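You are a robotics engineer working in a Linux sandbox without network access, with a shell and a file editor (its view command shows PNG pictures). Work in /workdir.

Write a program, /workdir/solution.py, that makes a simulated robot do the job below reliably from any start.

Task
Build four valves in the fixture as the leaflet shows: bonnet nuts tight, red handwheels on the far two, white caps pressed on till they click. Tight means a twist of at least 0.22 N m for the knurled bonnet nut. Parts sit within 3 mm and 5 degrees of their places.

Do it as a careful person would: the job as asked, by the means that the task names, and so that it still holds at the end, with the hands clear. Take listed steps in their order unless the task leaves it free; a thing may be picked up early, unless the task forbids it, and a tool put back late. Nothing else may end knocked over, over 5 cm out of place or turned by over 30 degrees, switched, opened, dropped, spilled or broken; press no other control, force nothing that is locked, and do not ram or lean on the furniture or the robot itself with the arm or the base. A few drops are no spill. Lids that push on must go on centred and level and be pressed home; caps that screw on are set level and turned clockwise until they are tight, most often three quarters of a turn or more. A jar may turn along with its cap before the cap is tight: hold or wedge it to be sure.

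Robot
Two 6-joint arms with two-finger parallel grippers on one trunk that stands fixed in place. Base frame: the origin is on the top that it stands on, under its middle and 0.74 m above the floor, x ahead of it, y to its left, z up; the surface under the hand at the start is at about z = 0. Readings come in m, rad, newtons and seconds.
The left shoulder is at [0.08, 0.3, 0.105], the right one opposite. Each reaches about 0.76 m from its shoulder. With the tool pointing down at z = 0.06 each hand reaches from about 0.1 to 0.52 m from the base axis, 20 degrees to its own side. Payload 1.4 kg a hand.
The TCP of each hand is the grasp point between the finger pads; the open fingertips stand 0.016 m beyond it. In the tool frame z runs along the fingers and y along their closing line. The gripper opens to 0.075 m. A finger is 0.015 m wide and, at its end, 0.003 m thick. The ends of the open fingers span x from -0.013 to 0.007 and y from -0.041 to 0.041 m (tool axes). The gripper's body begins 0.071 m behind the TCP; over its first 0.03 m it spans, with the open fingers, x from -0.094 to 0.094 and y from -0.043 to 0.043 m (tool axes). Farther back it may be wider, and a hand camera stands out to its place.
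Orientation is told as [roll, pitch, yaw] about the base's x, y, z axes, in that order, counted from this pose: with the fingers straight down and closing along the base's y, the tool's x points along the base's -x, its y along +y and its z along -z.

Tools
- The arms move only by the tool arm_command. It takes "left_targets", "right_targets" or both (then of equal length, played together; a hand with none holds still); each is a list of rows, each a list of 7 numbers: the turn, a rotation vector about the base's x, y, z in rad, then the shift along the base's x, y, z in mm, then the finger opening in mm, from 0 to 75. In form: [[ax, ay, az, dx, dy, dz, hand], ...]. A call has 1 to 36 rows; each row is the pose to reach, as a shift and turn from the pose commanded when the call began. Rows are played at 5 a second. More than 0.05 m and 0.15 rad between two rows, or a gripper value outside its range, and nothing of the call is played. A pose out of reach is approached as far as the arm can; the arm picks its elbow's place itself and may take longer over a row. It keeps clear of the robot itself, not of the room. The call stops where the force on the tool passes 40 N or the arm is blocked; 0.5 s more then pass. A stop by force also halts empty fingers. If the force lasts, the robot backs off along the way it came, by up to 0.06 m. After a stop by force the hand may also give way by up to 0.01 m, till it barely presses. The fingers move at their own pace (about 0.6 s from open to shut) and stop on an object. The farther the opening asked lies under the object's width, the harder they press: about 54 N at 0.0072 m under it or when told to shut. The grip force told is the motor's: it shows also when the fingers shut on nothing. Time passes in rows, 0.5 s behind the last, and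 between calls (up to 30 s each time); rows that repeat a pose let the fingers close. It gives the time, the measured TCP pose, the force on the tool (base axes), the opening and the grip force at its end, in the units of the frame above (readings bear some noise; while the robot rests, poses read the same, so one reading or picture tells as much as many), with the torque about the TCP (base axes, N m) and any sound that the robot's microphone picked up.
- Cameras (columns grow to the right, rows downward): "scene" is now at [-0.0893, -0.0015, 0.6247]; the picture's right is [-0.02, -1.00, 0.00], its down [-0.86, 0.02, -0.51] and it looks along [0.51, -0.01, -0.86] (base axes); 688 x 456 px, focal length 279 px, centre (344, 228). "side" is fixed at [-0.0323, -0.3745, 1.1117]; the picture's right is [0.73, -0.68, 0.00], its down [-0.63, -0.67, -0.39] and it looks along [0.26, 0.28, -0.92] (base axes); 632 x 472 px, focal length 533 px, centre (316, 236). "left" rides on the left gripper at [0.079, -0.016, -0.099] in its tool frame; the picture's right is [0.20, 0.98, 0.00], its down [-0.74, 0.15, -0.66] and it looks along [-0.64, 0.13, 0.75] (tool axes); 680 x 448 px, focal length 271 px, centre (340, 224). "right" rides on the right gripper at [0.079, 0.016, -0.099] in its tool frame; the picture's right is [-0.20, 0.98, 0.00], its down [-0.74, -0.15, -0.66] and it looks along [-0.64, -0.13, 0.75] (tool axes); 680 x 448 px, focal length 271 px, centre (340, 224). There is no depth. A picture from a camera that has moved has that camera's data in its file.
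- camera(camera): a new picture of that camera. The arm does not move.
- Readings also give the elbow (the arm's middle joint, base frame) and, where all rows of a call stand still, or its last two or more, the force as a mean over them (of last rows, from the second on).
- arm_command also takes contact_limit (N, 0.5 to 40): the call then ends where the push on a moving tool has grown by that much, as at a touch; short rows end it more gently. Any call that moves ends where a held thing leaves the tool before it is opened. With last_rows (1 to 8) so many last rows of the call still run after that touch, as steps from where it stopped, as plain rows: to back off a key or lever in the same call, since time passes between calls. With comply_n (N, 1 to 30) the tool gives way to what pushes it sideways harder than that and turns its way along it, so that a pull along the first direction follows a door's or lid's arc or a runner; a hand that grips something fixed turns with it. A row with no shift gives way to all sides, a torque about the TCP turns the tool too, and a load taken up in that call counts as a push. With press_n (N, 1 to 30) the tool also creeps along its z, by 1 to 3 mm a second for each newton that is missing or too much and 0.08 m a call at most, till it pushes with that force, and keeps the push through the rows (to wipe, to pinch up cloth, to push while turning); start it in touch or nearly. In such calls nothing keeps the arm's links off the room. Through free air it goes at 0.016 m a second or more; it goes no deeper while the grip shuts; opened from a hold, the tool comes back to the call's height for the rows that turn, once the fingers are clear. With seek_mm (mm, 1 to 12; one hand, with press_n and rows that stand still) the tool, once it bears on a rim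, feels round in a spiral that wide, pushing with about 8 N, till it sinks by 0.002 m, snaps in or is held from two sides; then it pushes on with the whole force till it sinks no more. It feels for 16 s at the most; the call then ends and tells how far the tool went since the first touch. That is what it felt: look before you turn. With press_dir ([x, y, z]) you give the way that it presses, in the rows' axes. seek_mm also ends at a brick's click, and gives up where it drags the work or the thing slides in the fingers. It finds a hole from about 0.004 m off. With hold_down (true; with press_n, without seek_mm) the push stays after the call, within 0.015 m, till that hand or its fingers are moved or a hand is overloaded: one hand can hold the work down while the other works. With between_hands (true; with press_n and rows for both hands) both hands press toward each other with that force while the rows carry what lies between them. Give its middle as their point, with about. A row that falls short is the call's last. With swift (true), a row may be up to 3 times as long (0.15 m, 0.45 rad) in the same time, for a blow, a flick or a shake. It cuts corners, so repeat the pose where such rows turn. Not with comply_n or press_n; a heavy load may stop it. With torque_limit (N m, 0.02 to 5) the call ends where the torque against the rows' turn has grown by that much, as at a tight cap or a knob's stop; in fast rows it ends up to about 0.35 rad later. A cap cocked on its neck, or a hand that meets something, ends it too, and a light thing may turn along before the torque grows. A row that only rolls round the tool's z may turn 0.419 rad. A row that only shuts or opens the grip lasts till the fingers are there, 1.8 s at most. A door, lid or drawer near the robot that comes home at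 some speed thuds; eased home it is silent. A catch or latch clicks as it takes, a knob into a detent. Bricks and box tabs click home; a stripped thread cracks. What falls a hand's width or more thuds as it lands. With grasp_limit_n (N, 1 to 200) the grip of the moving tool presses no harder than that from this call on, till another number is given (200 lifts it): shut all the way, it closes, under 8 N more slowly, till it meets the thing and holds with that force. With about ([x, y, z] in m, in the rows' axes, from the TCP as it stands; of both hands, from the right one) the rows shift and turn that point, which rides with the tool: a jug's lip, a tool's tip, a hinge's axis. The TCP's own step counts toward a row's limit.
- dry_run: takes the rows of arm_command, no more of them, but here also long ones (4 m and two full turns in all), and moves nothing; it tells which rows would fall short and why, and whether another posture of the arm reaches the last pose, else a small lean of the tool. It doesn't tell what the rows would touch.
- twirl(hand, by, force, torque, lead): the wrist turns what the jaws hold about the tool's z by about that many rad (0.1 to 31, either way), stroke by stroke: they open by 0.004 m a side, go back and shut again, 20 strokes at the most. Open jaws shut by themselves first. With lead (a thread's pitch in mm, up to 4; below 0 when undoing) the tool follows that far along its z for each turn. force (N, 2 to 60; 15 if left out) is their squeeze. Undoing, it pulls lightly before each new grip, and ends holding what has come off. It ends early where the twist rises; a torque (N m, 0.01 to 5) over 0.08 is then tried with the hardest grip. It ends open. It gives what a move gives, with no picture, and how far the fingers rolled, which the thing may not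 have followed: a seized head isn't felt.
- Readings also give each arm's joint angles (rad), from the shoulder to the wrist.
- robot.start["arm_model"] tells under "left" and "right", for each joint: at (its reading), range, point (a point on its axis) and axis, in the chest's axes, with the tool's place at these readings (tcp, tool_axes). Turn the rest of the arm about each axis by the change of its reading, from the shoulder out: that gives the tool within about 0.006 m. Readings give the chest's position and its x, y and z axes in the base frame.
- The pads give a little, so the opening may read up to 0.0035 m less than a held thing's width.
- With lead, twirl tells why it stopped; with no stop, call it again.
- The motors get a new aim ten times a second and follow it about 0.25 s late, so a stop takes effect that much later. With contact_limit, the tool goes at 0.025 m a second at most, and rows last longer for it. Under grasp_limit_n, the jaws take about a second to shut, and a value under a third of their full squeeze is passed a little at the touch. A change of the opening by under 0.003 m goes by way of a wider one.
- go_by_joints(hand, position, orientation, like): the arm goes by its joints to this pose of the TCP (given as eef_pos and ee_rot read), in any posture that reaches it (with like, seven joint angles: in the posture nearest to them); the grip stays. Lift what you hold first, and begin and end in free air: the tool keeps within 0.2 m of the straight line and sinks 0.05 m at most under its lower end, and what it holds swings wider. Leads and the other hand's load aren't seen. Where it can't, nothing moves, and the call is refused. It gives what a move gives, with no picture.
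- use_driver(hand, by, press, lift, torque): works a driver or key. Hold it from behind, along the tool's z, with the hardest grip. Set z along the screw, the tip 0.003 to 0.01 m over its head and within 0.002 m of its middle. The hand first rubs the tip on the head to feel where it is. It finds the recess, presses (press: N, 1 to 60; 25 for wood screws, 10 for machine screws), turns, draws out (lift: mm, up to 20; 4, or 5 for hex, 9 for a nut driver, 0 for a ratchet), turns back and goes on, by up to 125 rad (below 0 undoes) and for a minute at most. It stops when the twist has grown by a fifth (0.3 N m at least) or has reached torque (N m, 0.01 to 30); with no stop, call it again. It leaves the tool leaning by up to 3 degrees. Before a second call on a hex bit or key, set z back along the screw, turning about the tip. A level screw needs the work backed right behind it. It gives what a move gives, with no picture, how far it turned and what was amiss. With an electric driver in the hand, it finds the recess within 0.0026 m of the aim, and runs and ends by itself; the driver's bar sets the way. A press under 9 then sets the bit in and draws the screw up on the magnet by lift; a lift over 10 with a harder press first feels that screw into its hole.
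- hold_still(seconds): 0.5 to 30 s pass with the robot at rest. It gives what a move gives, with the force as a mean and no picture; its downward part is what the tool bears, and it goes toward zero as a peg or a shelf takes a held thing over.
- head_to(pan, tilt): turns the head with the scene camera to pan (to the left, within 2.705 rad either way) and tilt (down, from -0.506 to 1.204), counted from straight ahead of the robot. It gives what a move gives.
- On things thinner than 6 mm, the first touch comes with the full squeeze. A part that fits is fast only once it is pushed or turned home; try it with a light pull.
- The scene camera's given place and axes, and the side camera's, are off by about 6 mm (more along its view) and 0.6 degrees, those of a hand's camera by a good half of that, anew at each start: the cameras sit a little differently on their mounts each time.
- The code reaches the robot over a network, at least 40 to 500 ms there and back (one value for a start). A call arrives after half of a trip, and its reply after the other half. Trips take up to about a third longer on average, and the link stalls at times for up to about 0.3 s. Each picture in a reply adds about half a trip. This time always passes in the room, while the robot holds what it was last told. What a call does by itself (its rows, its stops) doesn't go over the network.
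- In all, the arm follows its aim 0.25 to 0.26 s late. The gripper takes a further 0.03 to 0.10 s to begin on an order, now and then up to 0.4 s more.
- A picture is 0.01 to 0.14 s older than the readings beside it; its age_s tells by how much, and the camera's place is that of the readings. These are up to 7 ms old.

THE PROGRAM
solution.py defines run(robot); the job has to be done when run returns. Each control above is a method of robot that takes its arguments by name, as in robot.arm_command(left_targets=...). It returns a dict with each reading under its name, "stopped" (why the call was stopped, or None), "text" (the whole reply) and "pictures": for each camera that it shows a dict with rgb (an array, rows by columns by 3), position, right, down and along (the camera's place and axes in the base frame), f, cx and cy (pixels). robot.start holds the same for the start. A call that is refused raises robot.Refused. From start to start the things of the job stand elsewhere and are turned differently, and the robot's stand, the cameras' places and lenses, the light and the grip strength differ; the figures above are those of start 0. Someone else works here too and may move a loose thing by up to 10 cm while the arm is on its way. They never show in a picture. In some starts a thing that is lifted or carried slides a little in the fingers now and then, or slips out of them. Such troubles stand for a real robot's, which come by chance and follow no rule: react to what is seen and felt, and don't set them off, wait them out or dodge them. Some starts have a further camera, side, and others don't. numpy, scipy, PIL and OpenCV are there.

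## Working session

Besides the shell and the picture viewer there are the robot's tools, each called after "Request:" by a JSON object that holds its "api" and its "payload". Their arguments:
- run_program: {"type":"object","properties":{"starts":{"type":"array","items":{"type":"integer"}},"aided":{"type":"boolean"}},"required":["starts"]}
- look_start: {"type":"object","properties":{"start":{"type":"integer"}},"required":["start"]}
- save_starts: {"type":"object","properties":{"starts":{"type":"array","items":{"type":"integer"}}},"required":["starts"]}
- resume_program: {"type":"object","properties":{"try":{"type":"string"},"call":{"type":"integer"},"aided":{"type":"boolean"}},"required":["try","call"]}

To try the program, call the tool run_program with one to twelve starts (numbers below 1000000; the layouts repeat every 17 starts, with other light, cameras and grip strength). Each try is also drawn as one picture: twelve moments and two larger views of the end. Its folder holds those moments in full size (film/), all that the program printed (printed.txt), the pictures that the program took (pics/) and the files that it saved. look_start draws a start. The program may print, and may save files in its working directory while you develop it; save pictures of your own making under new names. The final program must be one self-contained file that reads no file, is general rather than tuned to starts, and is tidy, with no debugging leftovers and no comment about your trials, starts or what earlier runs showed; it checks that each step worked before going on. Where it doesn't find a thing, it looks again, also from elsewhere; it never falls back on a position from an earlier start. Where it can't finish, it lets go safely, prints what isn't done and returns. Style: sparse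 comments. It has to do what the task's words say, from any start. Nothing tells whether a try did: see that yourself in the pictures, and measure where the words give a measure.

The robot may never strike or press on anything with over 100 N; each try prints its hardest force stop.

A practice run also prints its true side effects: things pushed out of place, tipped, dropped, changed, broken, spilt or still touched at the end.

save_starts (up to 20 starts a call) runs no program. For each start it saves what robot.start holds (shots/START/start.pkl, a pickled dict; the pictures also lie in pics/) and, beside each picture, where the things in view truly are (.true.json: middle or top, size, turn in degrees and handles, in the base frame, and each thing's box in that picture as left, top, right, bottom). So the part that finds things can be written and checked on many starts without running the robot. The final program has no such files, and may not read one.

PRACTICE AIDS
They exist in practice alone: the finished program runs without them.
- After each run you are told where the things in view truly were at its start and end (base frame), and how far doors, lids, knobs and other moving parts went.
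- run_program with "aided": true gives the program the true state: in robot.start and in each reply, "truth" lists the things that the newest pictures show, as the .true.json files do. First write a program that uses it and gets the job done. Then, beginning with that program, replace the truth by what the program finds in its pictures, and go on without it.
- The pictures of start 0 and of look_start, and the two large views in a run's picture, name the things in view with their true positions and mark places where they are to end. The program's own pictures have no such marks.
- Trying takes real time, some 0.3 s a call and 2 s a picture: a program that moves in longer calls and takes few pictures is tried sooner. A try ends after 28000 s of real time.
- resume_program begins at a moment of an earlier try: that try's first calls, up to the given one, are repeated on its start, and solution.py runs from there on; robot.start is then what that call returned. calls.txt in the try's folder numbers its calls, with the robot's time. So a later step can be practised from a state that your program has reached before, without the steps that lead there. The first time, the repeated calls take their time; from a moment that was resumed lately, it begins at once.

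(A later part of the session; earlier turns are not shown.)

```bash
cd /workdir; ls runs/002_start0 runs/002_start0/*/; cut -c1-700 runs/002_start0/printed.txt | grep -v "^left_\|^right_\|^chest" | head -60; cat runs/002_start0/calls.txt | cut -c1-200
```

```text
runs/002_start0:
calls.txt
film
film.png
pics
printed.txt
solution.py

runs/002_start0/film/:
00_0s.png
01_0s.png
02_6s.png
03_6s.png
04_13s.png
05_13s.png
06_18s.png
07_18s.png
08_23s.png
09_23s.png
10_25s.png
11_25s.png

runs/002_start0/pics/:
000_left.json
000_left.png
000_right.json
000_right.png
000_scene.json
000_scene.png
000_side.json
000_side.png
003_right.json
003_right.png
005_right.json
005_right.png
008_right.json
008_right.png
010_right.json
010_right.png
012_right.json
012_right.png
016_right.json
016_right.png
019_right.json
019_right.png
022_right.json
022_right.png
026_left.json
026_left.png
[{'name': 'nickel-plated valve body', 'centre': [0.154, 0.183, 0.025], 'size': [0.076, 0.051, 0.051], 'yaw': 84.0, 'tilt': 0, 'foot_top_z': [0.0, 0.051]}, {'name': 'valve spindle', 'centre': [0.23, 0.155, 0.032], 'size': [0.026, 0.026, 0.064], 'yaw': -124.0, 'tilt': 0, 'foot_top_z': [0.0, 0.064]}, {'name': 'red handwheel', 'centre': [0.504, -0.164, 0.007], 'size': [0.046, 0.046, 0.014], 'yaw': -139.0, 'tilt': 0, 'foot_top_z': [0.0, 0.014]}, {'name': 'nickel-plated valve body', 'centre': [0.507, 0.026, 0.025], 'size': [0.076, 0.051, 0.051], 'yaw': -171.0, 'tilt': 0, 'foot_top_z': [0.0, 0.051]}, {'name': 'valve spindle', 'centre': [0.149, -0.073, 0.032], 'size': [0.026, 0.026, 0.064], 'yaw': 6
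cmd [ 0.4 -0.1  0.2] (0, 0, 0) -> [0.41, -0.2284, 0.1419] [0.014, -0.033, -0.002] None [] 1.3
clock: 1.3
right hand out of reach, approached as far as the arm can: row 3 (row 3: joint 4 at its end (1 is at the shoulder); short by 0.009 m and 0.0 rad)
right joints allow a turn about the tool's z of: [1.92, -2.269]
head pan, tilt: [-0.021, 1.031]
dict_keys(['stopped', 'text', 'clock', 'left_eef_pos', 'left_ee_rot', 'left_ft_force', 'left_torque', 'left_gripper_width', 'left_grasp_force', 'left_joint angles', 'left_elbow', 'right_eef_pos', 'right_ee_rot', 'right_ft_force', 'right_torque', 'right_gripper_width', 'right_grasp_force', 'right_joint angles', 'right_elbow', 'right hand out of reach, approached as far as the arm can', "right joints allow a turn about the tool's z of", 'chest position', 'chest axes', 'head pan, tilt', 'truth', 'pictures']) 1.4021074771881104
cmd [ 0.36 -0.06  0.14] (0, 0, 0) -> [0.3578, -0.19, 0.083] [0.004, 0.023, -0.002] None [] 2.5
taken
dict_keys(['stopped', 'text', 'taken', 'truth', 'pictures']) 1.06984543800354
[{'name': 'nickel-plated valve body', 'centre': [0.154, 0.183, 0.025], 'size': [0.076, 0.051, 0.051], 'yaw': 84.0, 'tilt': 0, 'foot_top_z': [0.0, 0.051]}, {'name': 'valve spindle', 'centre': [0.23, 0.155, 0.032], 'size': [0.026, 0.026, 0.064], 'yaw': -124.0, 'tilt': 0, 'foot_top_z': [0.0, 0.064]}, {'name': 'red handwheel', 'centre': [0.504, -0.164, 0.007], 'size': [0.046, 0.046, 0.014], 'yaw': -139.0, 'tilt': 0, 'foot_top_z': [0.0, 0.014]}, {'name': 'nickel-plated valve body', 'centre': [0.507, 0.026, 0.025], 'size': [0.076, 0.051, 0.051], 'yaw': -171.0, 'tilt': 0, 'foot_top_z': [0.0, 0.051]}, {'name': 'valve spindle', 'centre': [0.149, -0.073, 0.032], 'size': [0.026, 0.026, 0.064], 'yaw': 6
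cmd [ 0.33 -0.06  0.06] (0, 0, 0) -> [0.3383, -0.1891, 0.0309] [0.01, -0.03, 0.0] None [] 4.1
cmd [ 0.33 -0.06  0.2 ] (0, 0, 0) -> [0.3283, -0.194, 0.1416] [-0.005, 0.019, -0.002] None [] 6.1
cmd [ 0.45 -0.04  0.2 ] (0, -0.5, 0) -> [0.448, -0.1711, 0.1462] [0.014, -0.483, -0.012] None [] 8.1
cmd [ 0.45 -0.2   0.2 ] (0, -0.5, 0) -> [0.4486, -0.3295, 0.1421] [0.002, -0.478, -0.002] None [] 10.3
cmd [ 0.25  -0.239  0.2  ] (0, 0, 0) -> [0.2501, -0.3685, 0.1408] [0.009, 0.014, -0.002] None [] 12.7
cmd [ 0.24  -0.239  0.08 ] (0, 0, 0) -> [0.2382, -0.3684, 0.025] [0.009, 0.012, -0.004] None [] 14.4
cmd [ 0.37  -0.222  0.1  ] (0, 0, 0) -> [0.3682, -0.3531, 0.0451] [0.005, 0.008, -0.002] None [] 16.4
cmd [ 0.37  -0.222  0.04 ] (0, 0, 0) -> [0.37, -0.3534, 0.0128] [0.007, 0.004, -0.001] None [] 17.6
cmd [ 0.49  -0.246  0.04 ] (0, 0, 0) -> [0.4101, -0.3641, 0.0129] [0.012, 0.304, -0.066] stopped in row 5 (right hand): the force on the tool passed its limit at 40 N (the readings are from after the stop); the commanded pose is now the measured one [] 19.9
cmd [0.26  0.155 0.15 ] (0, 0, 0) -> [0.2603, 0.1549, 0.1503] [-0.005, 0.002, 0.0] None [] 22.3
cmd [0.26  0.155 0.09 ] (0, 0, 0) -> [0.2597, 0.1545, 0.0935] [-0.009, -0.002, 0.0] None [] 23.4
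{'stopped': None, 'text': 'left hand would fall short: row 1, 2 (row 1: joint 4 at its end (1 is at the shoulder); short by 0.301 m and 0.0 rad; no clear posture reaches the last pose from here)', 'left hand would fall short': 'row 1, 2 (row 1: joint 4 at its end (1 is at the shoulder); short by 0.301 m and 0.0 rad; no clear posture reaches the last pose from here)', 'truth': [{'name': 'nickel-plated valve body', 'centre': [0.154, 0.183, 0.025], 'size': [0.076, 0.051, 0.051], 'yaw': 84.0, 'tilt': 0, 'foot_top_z': [0.0, 0.051]}, {'name': 'valve spindle', 'centre': [0.23, 0.155, 0.032], 'size': [0.026, 0.026, 0.064], 'yaw': -124.0, 'tilt': 0, 'foot_top_z': [0.0, 0.064]}, {'name': 'red handwhee
clock: 25.3
head pan, tilt: [0.002, 0.602]
stops so far: 1, the hardest at 40 N dict_keys([])
1 1.3 s arm_command
2 2.5 s arm_command
3 2.7 s camera
4 4.1 s arm_command
5 4.3 s camera
6 6.1 s arm_command
7 6.3 s camera
8 8.1 s arm_command
9 8.3 s camera
10 10.3 s arm_command
11 10.5 s camera
12 12.7 s arm_command
13 14.4 s arm_command
14 14.6 s camera
15 16.4 s arm_command
16 17.6 s arm_command
17 17.9 s camera
18 19.9 s arm_command
19 20.1 s camera
20 22.3 s arm_command
21 23.4 s arm_command
22 23.6 s camera
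23 23.9 s dry_run
24 25.3 s head_to
```

```bash
cd /workdir; cat > mont.py <<'EOF'
import sys,cv2,numpy as np
def mont(ims,cols=2,scale=1.0,out='/workdir/tmp/m.png',labels=None):
    ims=[cv2.imread(i) if isinstance(i,str) else i for i in ims]
    h=max(i.shape[0] for i in ims);w=max(i.shape[1] for i in ims)
    rows=(len(ims)+cols-1)//cols
    m=np.zeros((rows*h,cols*w,3),np.uint8)
    for k,i in enumerate(ims):
        m[k//cols*h:k//cols*h+i.shape[0],k%cols*w:k%cols*w+i.shape[1]]=i if i.ndim==3 else i[...,None]
    if scale!=1: m=cv2.resize(m,None,fx=scale,fy=scale,interpolation=cv2.INTER_AREA if scale<1 else cv2.INTER_CUBIC)
    if labels:
        for k,l in enumerate(labels): cv2.putText(m,str(l),(int(k%cols*w*scale)+3,int(k//cols*h*scale)+13),0,0.45,(0,255,255),1)
    cv2.imwrite(out,m)
if __name__=='__main__':
    mont(sys.argv[3:],int(sys.argv[1]),float(sys.argv[2]),labels=[a.split('/')[-1] for a in sys.argv[3:]])
EOF
cd runs/002_start0/pics; python3 /workdir/mont.py 2 1 003_right.png 005_right.png 008_right.png 010_right.png
```

```text
(no output)
```

View /workdir/tmp/m.png

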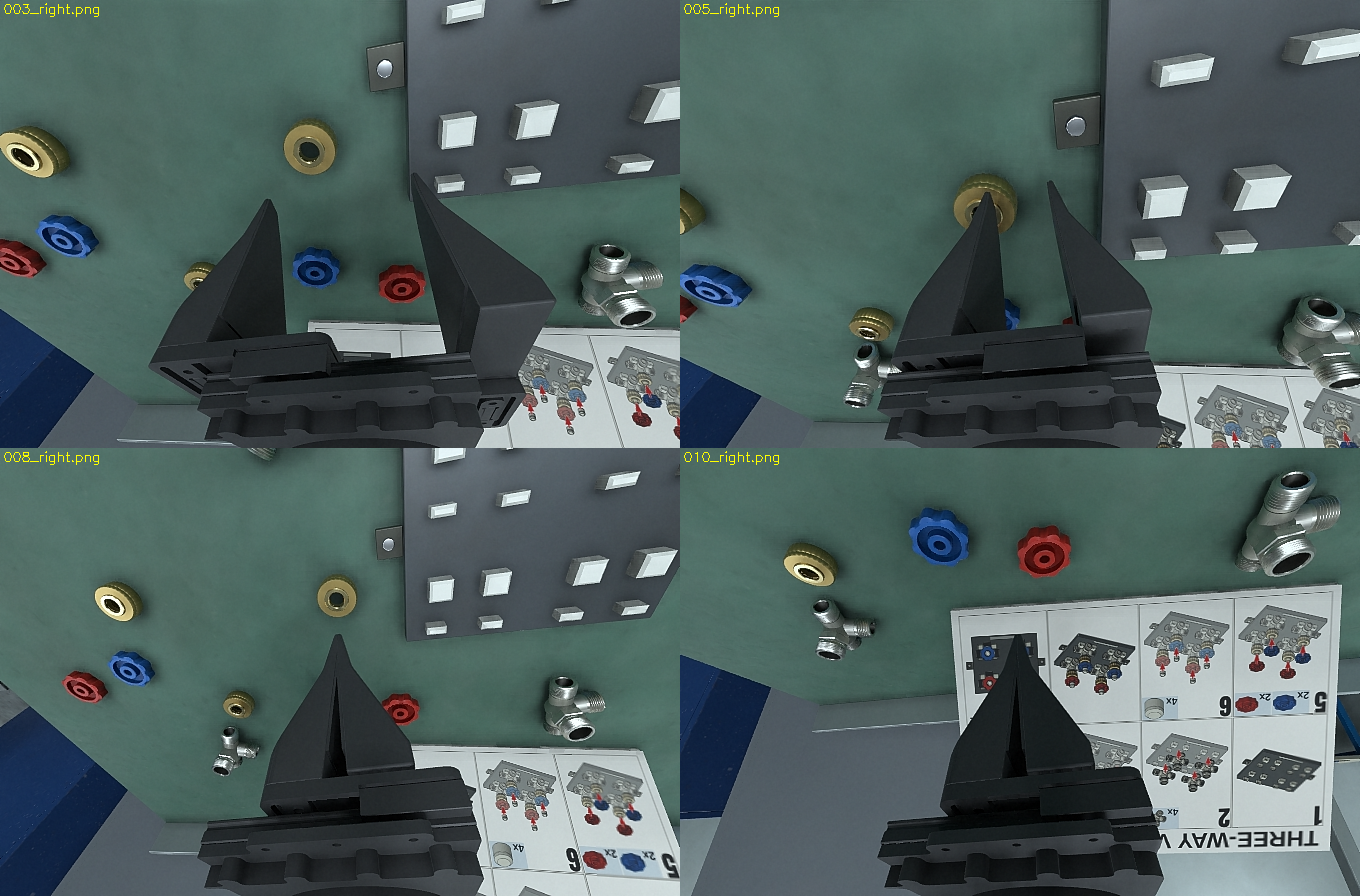

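```bash
cd /workdir; cat > tmp/k.py <<'EOF'
import pickle,numpy as np
from scipy.spatial.transform import Rotation as Rot
np.set_printoptions(precision=4,suppress=True,linewidth=150)
for side in ('left','right'):
  out=[]
  for s in range(17):
    m=pickle.load(open(f'shots/{s}/start.pkl','rb'))['arm_model'][side]
    P=np.array(m['point']);A=np.array(m['axis']);tcp=np.array(m['tcp']);T=np.array(m['tool_axes']).T
    q=np.array([0,0,0,np.pi/2,np.pi/2,np.pi/2,0])
    for j in range(7):
        if j==2: continue
        R=Rot.from_rotvec(A[j]/np.linalg.norm(A[j])*(q[j]-m['at'][j])).as_matrix()
        for k in range(j+1,7): P[k]=P[j]+R@(P[k]-P[j]);A[k]=R@A[k]
        tcp=P[j]+R@(tcp-P[j])
        T=(R@T.T).T
    out.append(np.vstack([P,A,tcp,T]))
  print(side,np.hstack([np.mean(out,0),np.std(out,0)]))
EOF
python3 tmp/k.py
```

```text
left [[ 0.06    0.3    -0.0409  0.      0.      0.    ]
 [ 0.08    0.2999  0.      0.      0.      0.    ]
 [ 0.08    0.2999  0.      0.      0.      0.    ]
 [ 0.08    0.3     0.264   0.      0.      0.    ]
 [ 0.325   0.3     0.324   0.      0.      0.    ]
 [ 0.3645  0.3     0.25    0.      0.      0.    ]
 [ 0.325   0.3     0.2147  0.      0.      0.    ]
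 [ 0.      0.     -1.      0.      0.      0.    ]
 [-0.      1.      0.      0.0001  0.      0.    ]
 [ 0.      0.      0.      0.      0.      0.    ]
 [-0.      1.      0.      0.0001  0.      0.    ]
 [-0.      1.     -0.      0.0001  0.      0.    ]
 [ 1.      0.      0.      0.      0.0001  0.0001]
 [-0.     -0.      1.      0.0001  0.0001  0.    ]
 [ 0.281   0.3     0.0837  0.      0.      0.    ]
 [-0.9983  0.0001 -0.0578  0.0006  0.0001  0.0107]
 [ 0.0001  1.      0.      0.0001  0.      0.0001]
 [ 0.0578 -0.     -0.9983  0.0107  0.0001  0.0007]]
right [[ 0.06   -0.3    -0.0409  0.      0.      0.    ]
 [ 0.08   -0.3     0.      0.      0.      0.    ]
 [ 0.08   -0.3     0.      0.      0.      0.    ]
 [ 0.08   -0.3     0.264   0.      0.      0.    ]
 [ 0.325  -0.3     0.324   0.      0.      0.    ]
 [ 0.3645 -0.3     0.25    0.      0.      0.    ]
 [ 0.325  -0.3     0.2147  0.      0.      0.    ]
 [ 0.      0.      1.      0.      0.      0.    ]
 [-0.      1.      0.      0.      0.      0.    ]
 [ 0.      0.      0.      0.      0.      0.    ]
 [-0.      1.     -0.      0.      0.      0.    ]
 [-0.      1.     -0.      0.      0.      0.    ]
 [-1.     -0.     -0.      0.      0.0001  0.0001]
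 [ 0.      0.     -1.      0.0001  0.0001  0.    ]
 [ 0.281  -0.3     0.0837  0.      0.      0.    ]
 [-0.9975 -0.0001 -0.0684  0.001   0.0001  0.0184]
 [-0.0001  1.      0.      0.0001  0.      0.0002]
 [ 0.0684  0.     -0.9975  0.0184  0.0002  0.001 ]]
```

```bash
cd /workdir; mkdir -p lib; cat > lib/kin.py <<'EOF'
import numpy as np
from scipy.spatial.transform import Rotation

DOWN = np.diag([-1.0, 1.0, -1.0])
UP = np.array([0.0, 0.0, 1.0])
BASES = {"left": np.array([0.06, 0.3, 0.105]), "right": np.array([0.06, -0.3, 0.105])}
LINKS = np.array([[0.02, 0, 0], [0, 0, 0.264], [0.245, 0, 0.06], [0, 0, -0.074], [0, 0, 0], [-0.044, 0, -0.1663]])
AXES = np.eye(3)[[2, 1, 1, 1, 0, 2]]
LOW = np.array([-2.58, -1.536, -1.536, -3.107, -1.536, -2.059])
HIGH = np.array([2.58, 2.059, 1.483, -0.035, 1.536, 2.059])


def turn(vector):
    return Rotation.from_rotvec(vector).as_matrix()


def turn_of(matrix):
    return Rotation.from_matrix(matrix).as_rotvec()


def rot_z(angle):
    c, s = np.cos(angle), np.sin(angle)
    return np.array([[c, -s, 0], [s, c, 0], [0, 0, 1.0]])


def wrap(angle, period=2 * np.pi):
    return (angle + period / 2) % period - period / 2


def pose(R=np.eye(3), p=(0, 0, 0)):
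    T = np.eye(4)
    T[:3, :3], T[:3, 3] = R, p
    return T


def inv(T):
    return pose(T[:3, :3].T, -T[:3, :3].T @ T[:3, 3])


def apply(T, points):
    return np.asarray(points) @ T[:3, :3].T + T[:3, 3]


def chain(side, q):
    R, p, points, axes = np.eye(3), BASES[side], [], []
    for angle, axis, link in zip(q, AXES, LINKS):
        points.append(p)
        axes.append(R @ axis)
        R = R @ turn(axis * angle)
        p = p + R @ link
    return pose(R @ DOWN, p), np.array(points), np.array(axes)


def forward(side, q):
    return chain(side, q)[0]


def inverse(side, T, margin=0.03):
    R = T[:3, :3] @ DOWN
    w = T[:3, 3] - R @ LINKS[5] - BASES[side]
    q1 = np.arctan2(w[1], w[0])
    M = rot_z(-q1) @ R
    pitch, q5, q6 = np.arctan2(M[0, 2], M[2, 2]), -np.arcsin(np.clip(M[1, 2], -1, 1)), np.arctan2(M[1, 0], M[1, 1])
    x = np.hypot(w[0], w[1]) - 0.02 + 0.074 * np.sin(pitch)
    z = w[2] + 0.074 * np.cos(pitch)
    upper, fore, span = 0.264, np.hypot(0.245, 0.06), np.hypot(x, z)
    if not 0.08 < span < upper + fore - 0.002 - 0.1 * margin:
        return None
    q2 = np.arctan2(x, z) - np.arccos((upper ** 2 + span ** 2 - fore ** 2) / (2 * upper * span))
    q3 = np.arctan2(x - upper * np.sin(q2), z - upper * np.cos(q2)) - np.arctan2(0.245, 0.06) - q2
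    q = np.array([q1, q2, q3, pitch - q2 - q3, q5, q6])
    return q if np.all(q > LOW + margin) and np.all(q < HIGH - margin) else None


def joints_of(side, reply):
    a, s = reply[side + "_joint angles"], 1 if side == "left" else -1
    return np.array([-s * a[0], a[1], a[3] - np.pi / 2, a[4] - np.pi / 2, s * (a[5] - np.pi / 2), s * a[6]])


def pose_of(side, reply):
    return pose(Rotation.from_euler("xyz", reply[side + "_ee_rot"]).as_matrix() @ DOWN, reply[side + "_eef_pos"])
EOF
cat > tmp/k2.py <<'EOF'
import sys; sys.path.insert(0,'/workdir/lib')
from kin import *
import pickle
np.set_printoptions(precision=4,suppress=True,linewidth=150)
for s in (0,5,10):
  d=pickle.load(open(f'shots/{s}/start.pkl','rb'))
  for side in BASES:
    q=joints_of(side,d);T=pose_of(side,d);F=forward(side,q)
    p=d['pictures'][side]
    C=pose(np.array([p['right'],p['down'],p['along']]).T,p['position'])
    print(F[:3,3]-T[:3,3],turn_of(F[:3,:3]@T[:3,:3].T),inverse(side,T,0)-q, (inv(T)@C)[:3,3],turn_of((inv(T)@C)[:3,:3]))
for a6 in (0,1.0,1.57,2.0):
  s=''
  for r in np.arange(0.06,0.58,0.04):
    zs=[z for z in np.arange(0,0.3,0.005) if inverse('right',pose(rot_z(a6)@DOWN,[0.06+r,-0.3,z]),0.02) is not None]
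    s+=f' {r:.2f}:{max(zs) if zs else -1:.3f}'
  print(a6,s)
EOF
python3 tmp/k2.py
```

```text
[ 0.0002 -0.0003 -0.0001] [ 0.0005 -0.0005 -0.    ] [ 0.0011 -0.0003  0.      0.0008 -0.0005 -0.0011] [ 0.0789 -0.0164 -0.0991] [-0.6007 -0.4894  1.303 ]
[ 0.     -0.0005 -0.0001] [ 0.0006 -0.0006 -0.    ] [ 0.0014  0.0005 -0.001   0.001  -0.0005 -0.0014] [ 0.0787  0.016  -0.0988] [-0.5166 -0.6324  1.6893]
[ 0.0003 -0.0001  0.0002] [ 0.0004  0.0004 -0.001 ] [ 0.0004 -0.002   0.0034 -0.0019 -0.0004  0.0006] [ 0.0785 -0.0164 -0.0993] [-0.597  -0.4879  1.3052]
[ 0.     -0.0002 -0.0003] [-0.0004 -0.0006  0.    ] [ 0.0004  0.0005 -0.0016  0.0017  0.0004 -0.0004] [ 0.0791  0.0169 -0.0988] [-0.5139 -0.6339  1.6897]
[ 0.0001 -0.0003 -0.0001] [-0.0006 -0.0006  0.    ] [ 0.0005  0.0003 -0.0008  0.0011  0.0006 -0.0005] [ 0.0792 -0.0163 -0.099 ] [-0.5996 -0.4892  1.304 ]
[0.0002 0.0001 0.0005] [-0.0015  0.0004 -0.0011] [-0.0009  0.0008  0.0009 -0.0006  0.0011  0.002 ] [ 0.0793  0.0161 -0.0988] [-0.515  -0.6326  1.6908]
0  0.06:0.115 0.10:0.140 0.14:0.160 0.18:0.170 0.22:0.175 0.26:0.170 0.30:0.160 0.34:0.145 0.38:0.120 0.42:0.085 0.46:0.025 0.50:-1.000 0.54:-1.000
1.0  0.06:0.105 0.10:0.135 0.14:0.155 0.18:0.165 0.22:0.170 0.26:0.170 0.30:0.165 0.34:0.155 0.38:0.135 0.42:0.105 0.46:0.060 0.50:-1.000 0.54:-1.000
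1.57  0.06:0.090 0.10:0.120 0.14:0.145 0.18:0.160 0.22:0.170 0.26:0.175 0.30:0.170 0.34:0.160 0.38:0.145 0.42:0.125 0.46:0.085 0.50:0.030 0.54:-1.000
2.0  0.06:0.070 0.10:0.105 0.14:0.135 0.18:0.150 0.22:0.165 0.26:0.170 0.30:0.170 0.34:0.165 0.38:0.155 0.42:0.135 0.46:0.105 0.50:0.060 0.54:-1.000
```

```bash
cd /workdir; cat > lib/dev.py <<'EOF'
import pickle,time
from kin import *
np.set_printoptions(precision=4,suppress=True,linewidth=170)
class Log:
    def __init__(s,robot):
        s._r=robot; s.start=robot.start; s.Refused=robot.Refused; s.n=0
        s._f=open('log.pkl','wb'); pickle.dump(('start',{},robot.start),s._f)
    def __getattr__(s,name):
        def call(**kw):
            o=getattr(s._r,name)(**kw); s.n+=1
            pickle.dump((name,kw,o),s._f); s._f.flush()
            return o
        return call
def load(path):
    out=[]
    with open(path if path.endswith('pkl') else f'/workdir/runs/{path}/log.pkl','rb') as f:
        while True:
            try: out.append(pickle.load(f))
            except Exception: return out
MOUNT={'left':pose(turn([-0.599,-0.489,1.304]),[0.079,-0.0163,-0.099]),'right':pose(turn([-0.515,-0.633,1.690]),[0.079,0.0163,-0.099])}
class SArm:
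    def __init__(s,robot,side):
        s.r=robot; s.side=side; s.cmd=pose_of(side,robot.start); s.g=robot.start[side+'_gripper_width']*1000; s.o=robot.start; s.T=s.cmd.copy()
    def play(s,poses,g=None,**kw):
        if g is not None: s.g=g
        for k in range(0,len(poses),36):
            part=poses[k:k+36]
            rows=[[float(x) for x in (*turn_of(T[:3,:3]@s.cmd[:3,:3].T),*((T[:3,3]-s.cmd[:3,3])*1000),min(75,s.g))] for T in part]
            o=s.o=s.r.arm_command(**{s.side+'_targets':rows},**kw)
            s.T=pose_of(s.side,o); s.cmd=part[-1].copy()
            if o['stopped'] or 'out of reach' in o['text']:
                print('  !!',o['stopped'],[l for l in o['text'].split('\n') if 'reach' in l]); s.cmd=s.T.copy(); break
        return o
    def line(s,T,step=0.03,astep=0.12,**kw):
        dp=T[:3,3]-s.cmd[:3,3];dr=turn_of(T[:3,:3]@s.cmd[:3,:3].T)
        n=int(max(1,np.ceil(np.linalg.norm(dp)/step),np.ceil(np.linalg.norm(dr)/astep)))
        return s.play([pose(turn(dr*k/n)@s.cmd[:3,:3],s.cmd[:3,3]+dp*k/n) for k in range(1,n+1)],**kw)
    def go(s,T,**kw):
        q0=inverse(s.side,s.cmd,-0.05);q1=inverse(s.side,T,0.01)
        if q1 is None: print('unreachable',T[:3,3]); return None
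        def up(q):
            q=q.copy(); q[1]=min(q[1],0.3); q[2]=-q[1]-0.1; q[3]=-0.1;q[4]=0; return q
        way=[q0,q1]
        if min(forward(s.side,q0+(q1-q0)*t)[2,3] for t in np.linspace(0,1,10))<0.09 and np.linalg.norm(T[:2,3]-s.cmd[:2,3])>0.02: way=[q0,up(q0),up(q1),q1]
        poses=[];last=s.cmd
        fine=[forward(s.side,a+(b-a)*t) for a,b in zip(way,way[1:]) for t in np.linspace(0,1,150)]
        for F in fine:
            if np.linalg.norm(F[:3,3]-last[:3,3])>0.035 or np.linalg.norm(turn_of(F[:3,:3]@last[:3,:3].T))>0.11: poses.append(F);last=F
        return s.play(poses+[T],**kw)
    def pic(s):
        o=s.r.camera(camera=s.side); return o
    def say(s,tag=''):
        o=s.o;k=s.side
        extra=[l for l in o['text'].split('\n') if not l.startswith(('left_','right_','chest','head','clock','stops so','left joints','right joints'))]
        print(s.r.n,tag,'p',s.T[:3,3],'err',((s.T[:3,3]-s.cmd[:3,3])*1000).round(1),np.degrees(turn_of(s.T[:3,:3]@s.cmd[:3,:3].T)).round(1),'F',o[k+'_ft_force'],'M',o[k+'_torque'],'w',o[k+'_gripper_width'],o[k+'_grasp_force'],extra)
def campose(side,target,dist,az,el,px=(340,100)):
    d=np.array([np.cos(az)*np.cos(el),np.sin(az)*np.cos(el),-np.sin(el)])
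    ray=np.array([(px[0]-340)/270.7,(px[1]-224)/270.7,1]);ray=MOUNT[side][:3,:3]@ray/np.linalg.norm(ray)
    y=np.array([-np.sin(az),np.cos(az),0])
    R=Rotation.align_vectors([d,y],[ray,[0,1,0]],weights=[100,1])[0].as_matrix()
    return pose(R,np.array(target)-d*dist-R@MOUNT[side][:3,3])
EOF
cat > solution.py <<'EOF'
import sys; sys.path.insert(0,'/workdir/lib')
from dev import *
def run(robot):
    robot=Log(robot); t=time.time()
    R=SArm(robot,'right');L=SArm(robot,'left')
    def P(x,y,z,yaw=0,pitch=0): return pose(rot_z(yaw)@turn([0,pitch,0])@DOWN,[x,y,z])
    for T in [P(0.36,-0.06,0.14),P(0.40,-0.06,0.09,0.3),P(0.33,-0.0,0.10,1.5),P(0.30,-0.1,0.13,-0.7),P(0.3,-0.1,0.06),P(0.27,-0.07,0.06,1.57),P(0.25,-0.1,0.06,0,-0.6),P(0.28,-0.05,0.13,2.5),
              P(0.49,-0.14,0.12,0,-1.0),P(0.5,-0.05,0.22,0,-1.1),P(0.46,-0.03,0.12,0,-1.0)]:
        if R.go(T,g=0): R.say(); R.pic()
    for T in [P(0.26,-0.239,0.07),P(0.245,-0.2,0.05,0.89),P(0.25,-0.275,0.05,-0.68),P(0.395,-0.222,0.025),P(0.4,-0.482,0.1),P(0.45,-0.482,0.025)]:
        if R.go(T,g=75): R.say(); R.pic()
    R.go(P(0.3,-0.3,0.14))
    for T in [P(0.27,0.155,0.07),P(0.235,0.155,0.04),P(0.235,0.155,0.045,0,-0.5),P(0.36,0.38,0.025),P(0.34,0.38,0.025,0,-0.4)]:
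        if L.go(T,g=75): L.say(); L.pic()
    print(time.time()-t)
EOF
```

```text
(no output)
```

Request:
{"api": "run_program", "payload": {"starts": [0]}}

```text
start 0: the program ran to its end; ended at 86 s after 43 calls; force stops 0; side effects: none; picture: runs/003_start0/film.png
truly, at the start (base frame, m): nickel-plated valve body middle [0.154, 0.183, 0.025], turned 84.0 degrees; valve spindle middle [0.23, 0.155, 0.032], turned -124.0 degrees; red handwheel middle [0.504, -0.164, 0.007], turned -139.0 degrees; nickel-plated valve body middle [0.507, 0.026, 0.025], turned -171.0 degrees; valve spindle middle [0.149, -0.073, 0.032], turned 61.0 degrees; red handwheel middle [0.428, -0.568, 0.007], turned 162.0 degrees; nickel-plated valve body middle [0.215, -0.239, 0.025], turned 51.0 degrees; valve spindle middle [0.305, 0.235, 0.032], turned 175.0 degrees; blue handwheel middle [0.407, -0.482, 0.007], turned -148.0 degrees; nickel-plated valve body middle [0.561, -0.4, 0.025], turned 163.0 degrees; valve spindle middle [0.432, 0.195, 0.032], turned -13.0 degrees; blue handwheel middle [0.473, -0.246, 0.007], turned 26.0 degrees; knurled bonnet nut middle [0.149, -0.138, 0.009], turned -115.0 degrees; white spindle cap middle [0.341, 0.38, 0.007], turned 129.0 degrees; knurled bonnet nut middle [0.351, -0.222, 0.009], turned 127.0 degrees; white spindle cap middle [0.141, 0.283, 0.007], turned 174.0 degrees
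truly, at the end (base frame, m): nickel-plated valve body middle [0.154, 0.183, 0.025], turned 84.0 degrees; valve spindle middle [0.23, 0.155, 0.032], turned -124.0 degrees; red handwheel middle [0.504, -0.164, 0.007], turned -139.0 degrees; nickel-plated valve body middle [0.507, 0.026, 0.025], turned -171.0 degrees; valve spindle middle [0.149, -0.073, 0.032], turned 61.0 degrees; red handwheel middle [0.428, -0.568, 0.007], turned 162.0 degrees; nickel-plated valve body middle [0.215, -0.239, 0.025], turned 51.0 degrees; valve spindle middle [0.305, 0.235, 0.032], turned 175.0 degrees; blue handwheel middle [0.407, -0.482, 0.007], turned -148.0 degrees; nickel-plated valve body middle [0.561, -0.4, 0.025], turned 163.0 degrees; valve spindle middle [0.432, 0.195, 0.032], turned -13.0 degrees; blue handwheel middle [0.473, -0.246, 0.007], turned 26.0 degrees; knurled bonnet nut middle [0.149, -0.138, 0.009], turned -115.0 degrees; white spindle cap middle [0.341, 0.38, 0.007], turned 129.0 degrees; knurled bonnet nut middle [0.421, -0.203, 0.009], turned 158.0 degrees; white spindle cap middle [0.141, 0.283, 0.007], turned 174.0 degrees
.02] w 0.0 38.7 []
3  p [ 0.3274 -0.0007  0.1011] err [-2.6 -0.7  1.1] [0.2 0.1 0.1] F [-7.3, -9.4, -4.3] M [0.11, 0.0, -0.08] w 0.0 39.2 []
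5  p [ 0.2993 -0.0997  0.129 ] err [-0.7  0.3 -1. ] [0.  0.2 0.1] F [4.9, 3.9, 2.1] M [-0.13, 0.04, 0.05] w 0.0 39.3 []
7  p [ 0.3    -0.1005  0.0617] err [ 0.  -0.5  1.7] [ 0.2 -0.3 -0.3] F [0.2, -0.9, 0.7] M [-0.03, 0.02, -0.02] w 0.0 38.8 []
9  p [ 0.2679 -0.0692  0.0611] err [-2.1  0.8  1.1] [0.2 0.1 0.1] F [-2.2, -3.3, 0.0] M [0.06, 0.05, 0.1] w 0.0 38.7 []
11  p [ 0.2493 -0.1003  0.0612] err [-0.7 -0.3  1.2] [ 0.2 -0.  -0. ] F [0.6, 2.8, 1.1] M [0.01, 0.08, 0.0] w 0.0 38.8 []
13  p [ 0.2804 -0.0494  0.1328] err [0.4 0.6 2.8] [ 0.4  0.1 -0.1] F [3.1, 5.8, 3.5] M [-0.06, 0.07, -0.05] w 0.0 38.6 []
15  p [ 0.49   -0.1398  0.1189] err [ 0.   0.2 -1.1] [-0.3  0.5  0.5] F [5.5, 3.2, 0.7] M [-0.11, 0.09, 0.07] w 0.0 39.0 []
17  p [ 0.5002 -0.0508  0.2221] err [ 0.2 -0.8  2.1] [0.3 0.1 0.3] F [-4.2, -5.1, -3.6] M [0.08, -0.01, 0.07] w 0.0 39.3 []
19  p [ 0.4615 -0.0308  0.1215] err [ 1.5 -0.8  1.5] [ 0.1 -0.3  0.3] F [2.1, 0.3, 1.3] M [0.0, 0.07, 0.08] w 0.0 38.9 []
21  p [ 0.2604 -0.2371  0.0702] err [0.4 1.9 0.2] [ 0.2 -0.1  0.2] F [-5.0, -0.7, -2.4] M [-0.06, -0.1, 0.03] w 0.0747 0.0 []
23  p [ 0.2452 -0.1997  0.0512] err [0.2 0.3 1.2] [ 0.4 -0.2 -0.2] F [2.9, 3.3, 1.9] M [-0.08, 0.08, -0.08] w 0.0747 0.1 []
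25  p [ 0.2516 -0.2755  0.0516] err [ 1.6 -0.5  1.6] [-0.1 -0.3 -0.1] F [-4.0, -0.2, -1.5] M [0.04, 0.0, 0.05] w 0.0747 0.0 []
27  p [ 0.3959 -0.2207  0.027 ] err [0.9 1.3 2. ] [ 0.2 -0.4 -0.1] F [1.6, 0.5, 3.4] M [0.04, 0.09, 0.07] w 0.0747 0.0 []
29  p [ 0.3992 -0.4806  0.102 ] err [-0.8  1.4  2. ] [-0.3 -0.2  0.1] F [-8.7, 4.3, -2.7] M [0.03, -0.05, 0.05] w 0.0747 0.1 []
31  p [ 0.4479 -0.4821  0.0274] err [-2.1 -0.1  2.4] [-0.1 -0.1 -0. ] F [-2.7, -0.1, 1.4] M [0.03, 0.06, -0.01] w 0.0747 0.0 []
34  p [0.2704 0.1552 0.0714] err [0.4 0.2 1.4] [ 0.  -0.1  0. ] F [3.3, -3.8, 1.4] M [0.02, 0.09, 0.03] w 0.075 0.0 []
36  p [0.237  0.1537 0.0404] err [ 2.  -1.3  0.4] [-0.  -0.2 -0.1] F [-1.0, 0.8, -0.2] M [-0.01, 0.04, -0.05] w 0.075 0.0 []
38  p [0.2357 0.1549 0.0458] err [ 0.7 -0.1  0.8] [-0.1  0.2  0.1] F [2.7, -2.2, 2.4] M [0.02, 0.07, 0.0] w 0.075 0.1 []
40  p [0.3596 0.3799 0.0284] err [-0.4 -0.1  3.4] [ 0.3 -0.8  0. ] F [2.1, 1.8, 2.4] M [-0.04, 0.08, -0.07] w 0.075 0.1 []
42  p [0.34   0.3798 0.0251] err [ 0.  -0.2  0.1] [0.4 0.  0.2] F [5.1, 0.3, 1.2] M [0.03, 0.04, 0.09] w 0.075 0.0 []
120.05114102363586
```

```bash
cd /workdir; ls runs/003_start0/pics | grep png | tr '\n' ' '; cat > show.py <<'EOF'
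import sys; sys.path.insert(0,'/workdir/lib'); sys.path.insert(0,'/workdir')
from dev import *
from mont import mont
import cv2
# show.py run cols scale crop(x0,y0,x1,y1|all) idx...
run,cols,scale,crop=sys.argv[1:5]
L=load(run); ims=[];lab=[]
idx=[]
for a in sys.argv[5:]:
    if '-' in a: x,y=a.split('-'); idx+=range(int(x),min(len(L),int(y)+1))
    else: idx.append(int(a))
for i in idx:
    for c,p in L[i][2].get('pictures',{}).items():
        im=p['rgb'][...,::-1]
        if crop=='flip': im=im[::-1,::-1]
        elif crop!='all':
            x0,y0,x1,y1=map(int,crop.split(',')); im=im[y0:y1,x0:x1]
        ims.append(np.ascontiguousarray(im)); lab.append(f'{i} {c}')
mont(ims,int(cols),float(scale),labels=lab)
EOF
python3 show.py 003_start0 2 1 flip 2 8 16 20
```

```text
000_left.png 000_right.png 000_scene.png 000_side.png 002_right.png 005_right.png 007_right.png 010_right.png 013_right.png 016_right.png 019_right.png 022_right.png 024_right.png 026_right.png 029_right.png 031_right.png 034_right.png 036_right.png 039_right.png 041_right.png 045_left.png 048_left.png 050_left.png 053_left.png 055_left.png 
```

View /workdir/tmp/m.png

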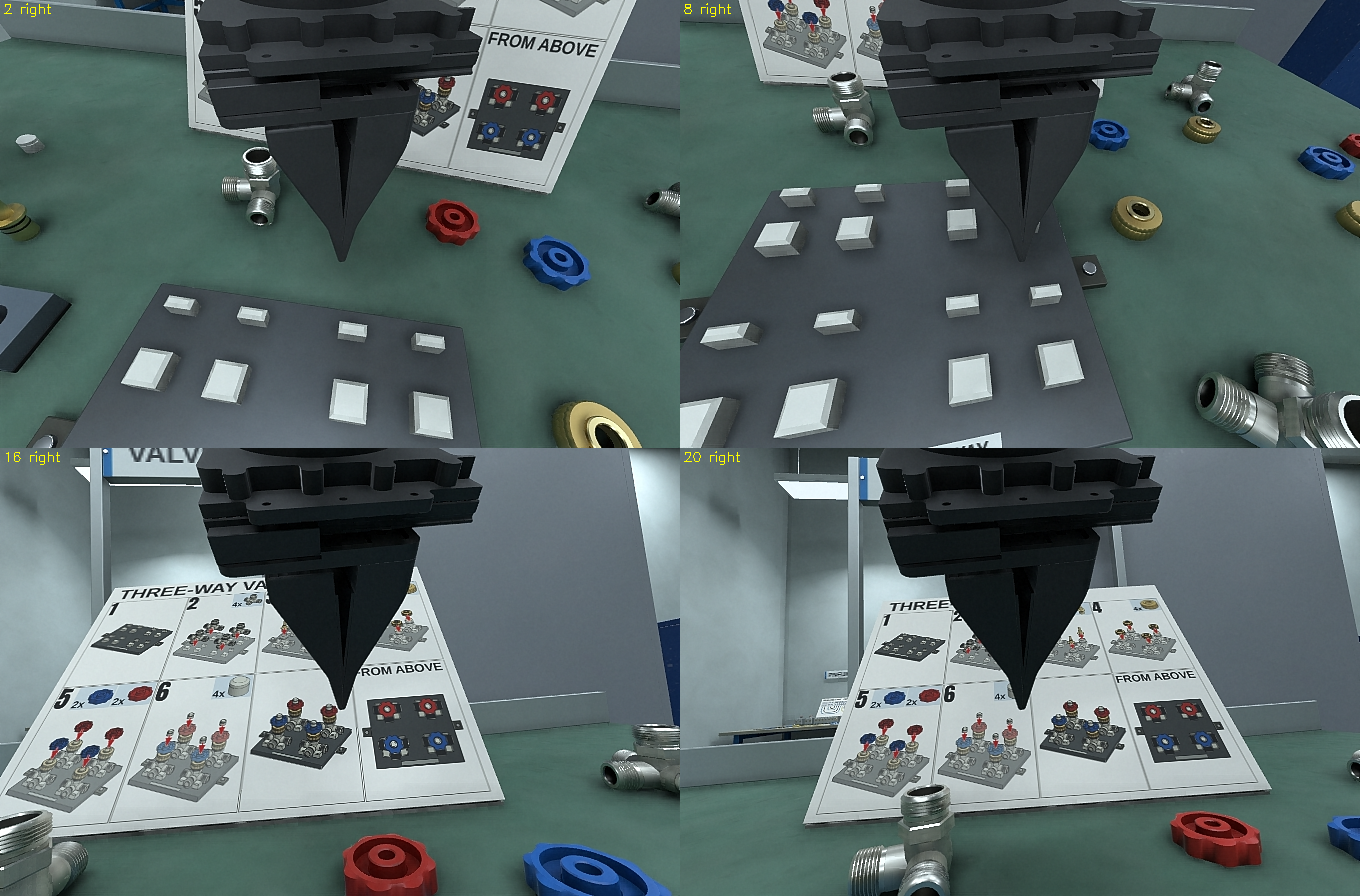

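```bash
cd /workdir; cat > crop.py <<'EOF'
import sys; sys.path.insert(0,'/workdir/lib'); sys.path.insert(0,'/workdir')
from dev import *
from mont import mont
import cv2
# crop.py run cols size idx:cx,cy,half ...   (coordinates in the raw picture; shown flipped if size<0)
run,cols,size=sys.argv[1:4]; size=int(size)
L=load(run); ims=[];lab=[]
for a in sys.argv[4:]:
    i,c=a.split(':'); x,y,h=map(int,c.split(','))
    im=list(L[int(i)][2]['pictures'].values())[0]['rgb'][...,::-1]
    im=cv2.getRectSubPix(np.ascontiguousarray(im),(2*h+1,2*h+1),(x,y))
    im=cv2.resize(im,(abs(size),abs(size)),interpolation=cv2.INTER_CUBIC)
    ims.append(im[::-1,::-1] if size<0 else im); lab.append(a)
mont(ims,int(cols),1,labels=lab,out='/workdir/tmp/c.png')
EOF
python3 crop.py 003_start0 3 -420 16:267,165,52 16:378,165,55 2:160,328,50;  python3 show.py 003_start0 3 0.9 120,0,600,260 22 24 26 28 32 35 37 39 43
```

```text
(no output)
```

View /workdir/tmp/c.png

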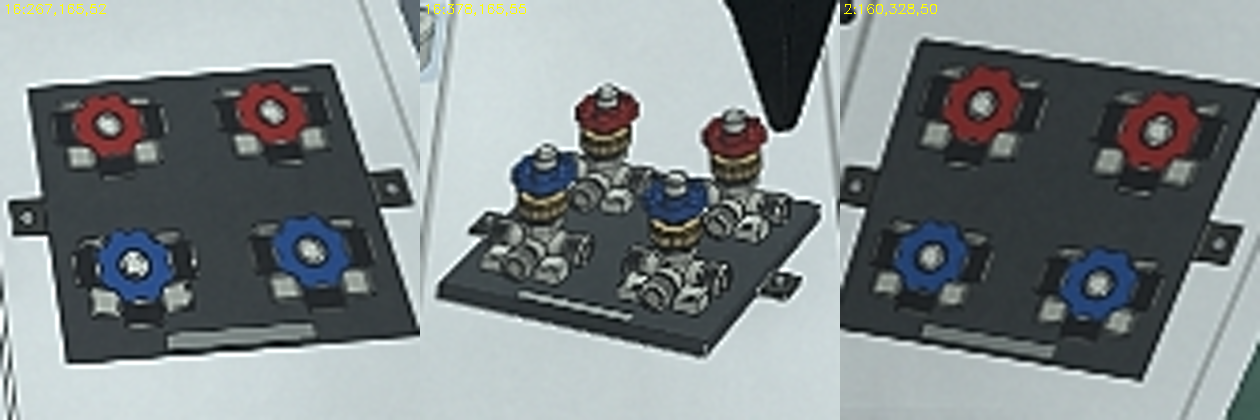

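View /workdir/tmp/m.png

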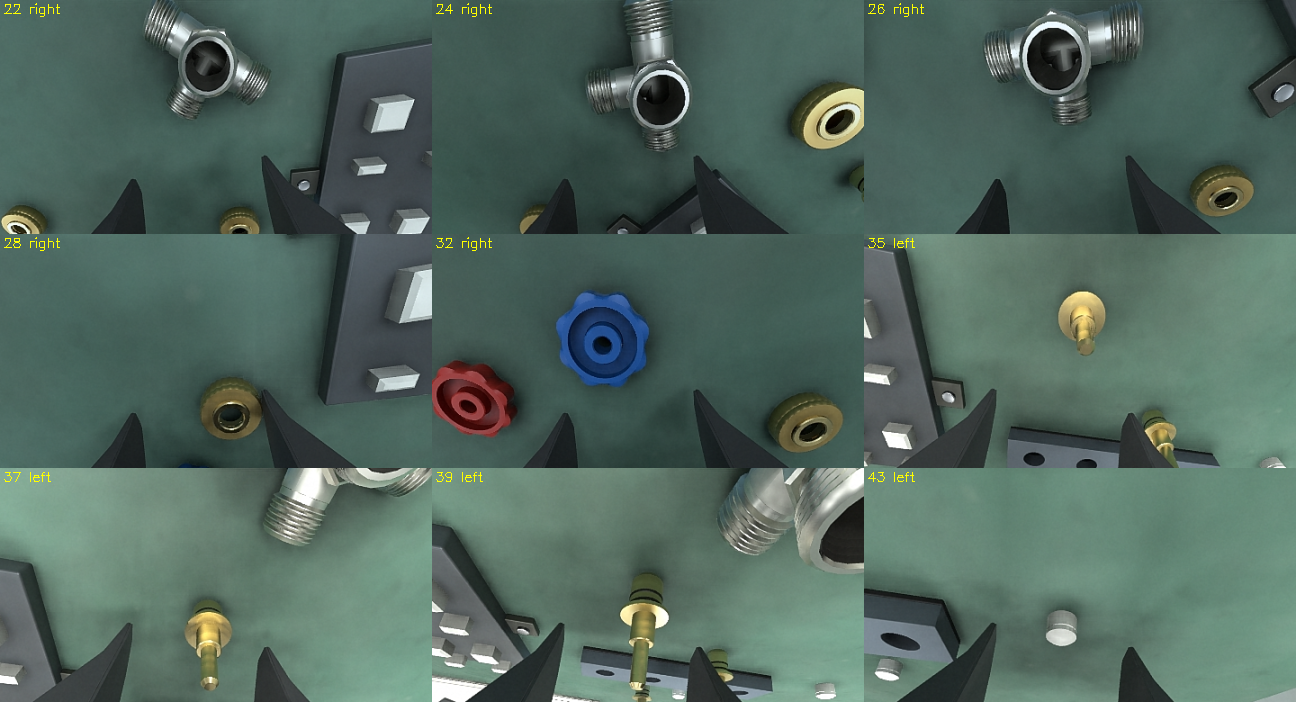

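```bash
cd /workdir; python3 crop.py 003_start0 3 -440 39:358,182,75 37:352,195,60 26:340,70,95 32:310,117,60 24:560,130,50 43:340,178,30
```

```text
(no output)
```

View /workdir/tmp/c.png

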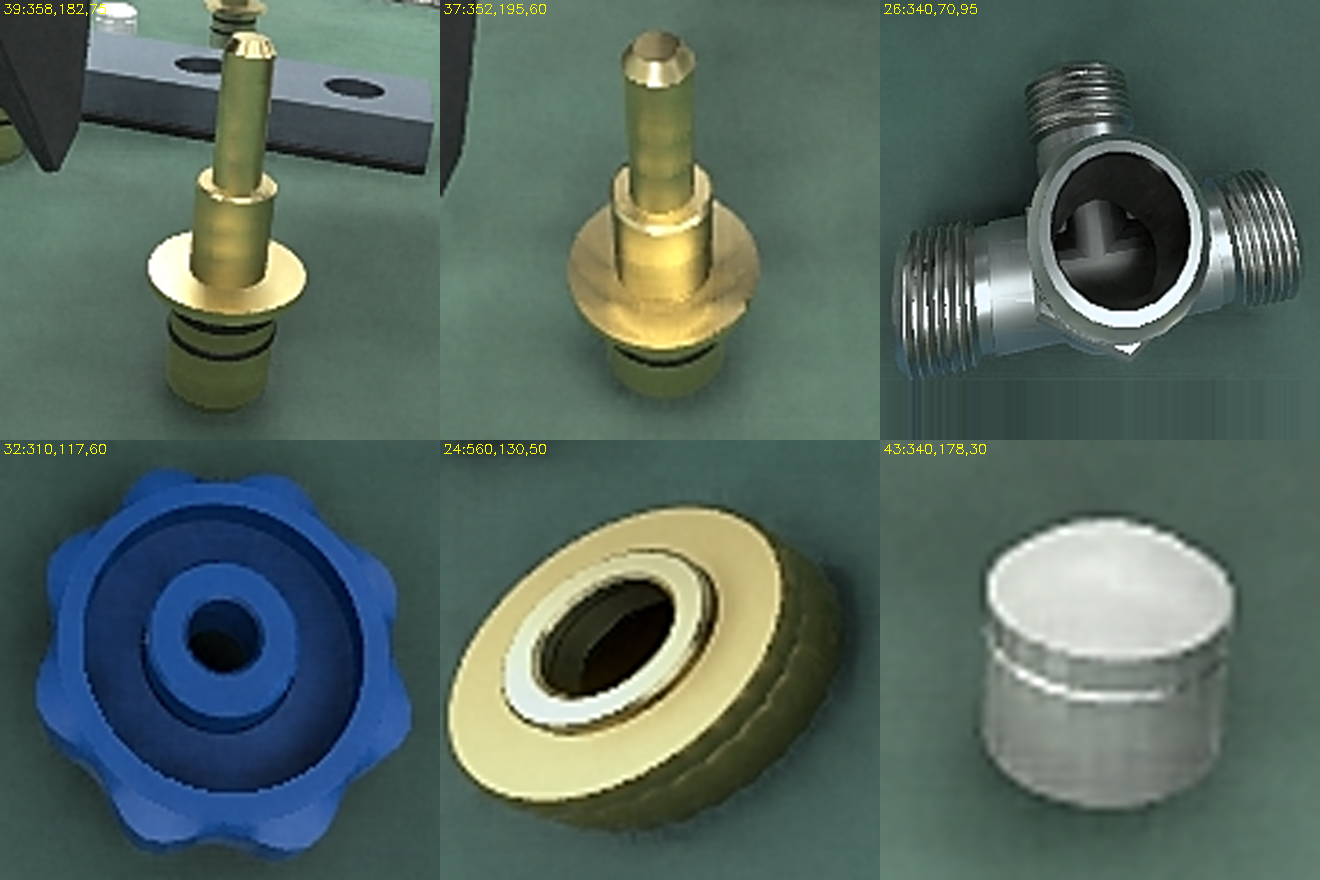

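```bash
cd /workdir; python3 show.py 003_start0 2 1 flip 4 6 10 12; cat > tmp/f1.py <<'EOF'
import sys; sys.path.insert(0,'/workdir/lib')
from dev import *
import cv2
L=load('003_start0')
def cam(p): return pose(np.array([p['right'],p['down'],p['along']]).T,p['position'])
p=L[0][2]['pictures']['scene']
g=p['rgb'].min(2)
n,lab,st,c=cv2.connectedComponentsWithStats((g>150).astype(np.uint8))
C=cam(p)
for i in range(n):
    if 320<c[i,0]<400 and 185<c[i,1]<250:
        d=C[:3,:3]@[(c[i,0]-p['cx']+.5)/p['f'],(c[i,1]-p['cy']+.5)/p['f'],1]
        print(st[i,4],((C[:3,3]+d*(0.02-C[2,3])/d[2])*1000).round(),end='; ')
EOF
python3 tmp/f1.py
```

```text
282209 [243.  -9.  20.]; 16 [392.  31.  20.]; 14 [391. -16.  20.]; 14 [390. -79.  20.]; 13 [ 389. -127.   20.]; 3 [382. -73.  20.]; 47 [355.  29.  20.]; 43 [354. -15.  20.]; 44 [353. -82.  20.]; 42 [ 352. -125.   20.]; 22 [296.  31.  20.]; 22 [296. -16.  20.]; 21 [294. -78.  20.]; 20 [ 293. -125.   20.]; 53 [ 257. -124.   20.]; 54 [258.  31.  20.]; 52 [258. -14.  20.]; 44 [257. -80.  20.]; 1 [244. -72.  20.]; 150 [225. -47.  20.]; 
```

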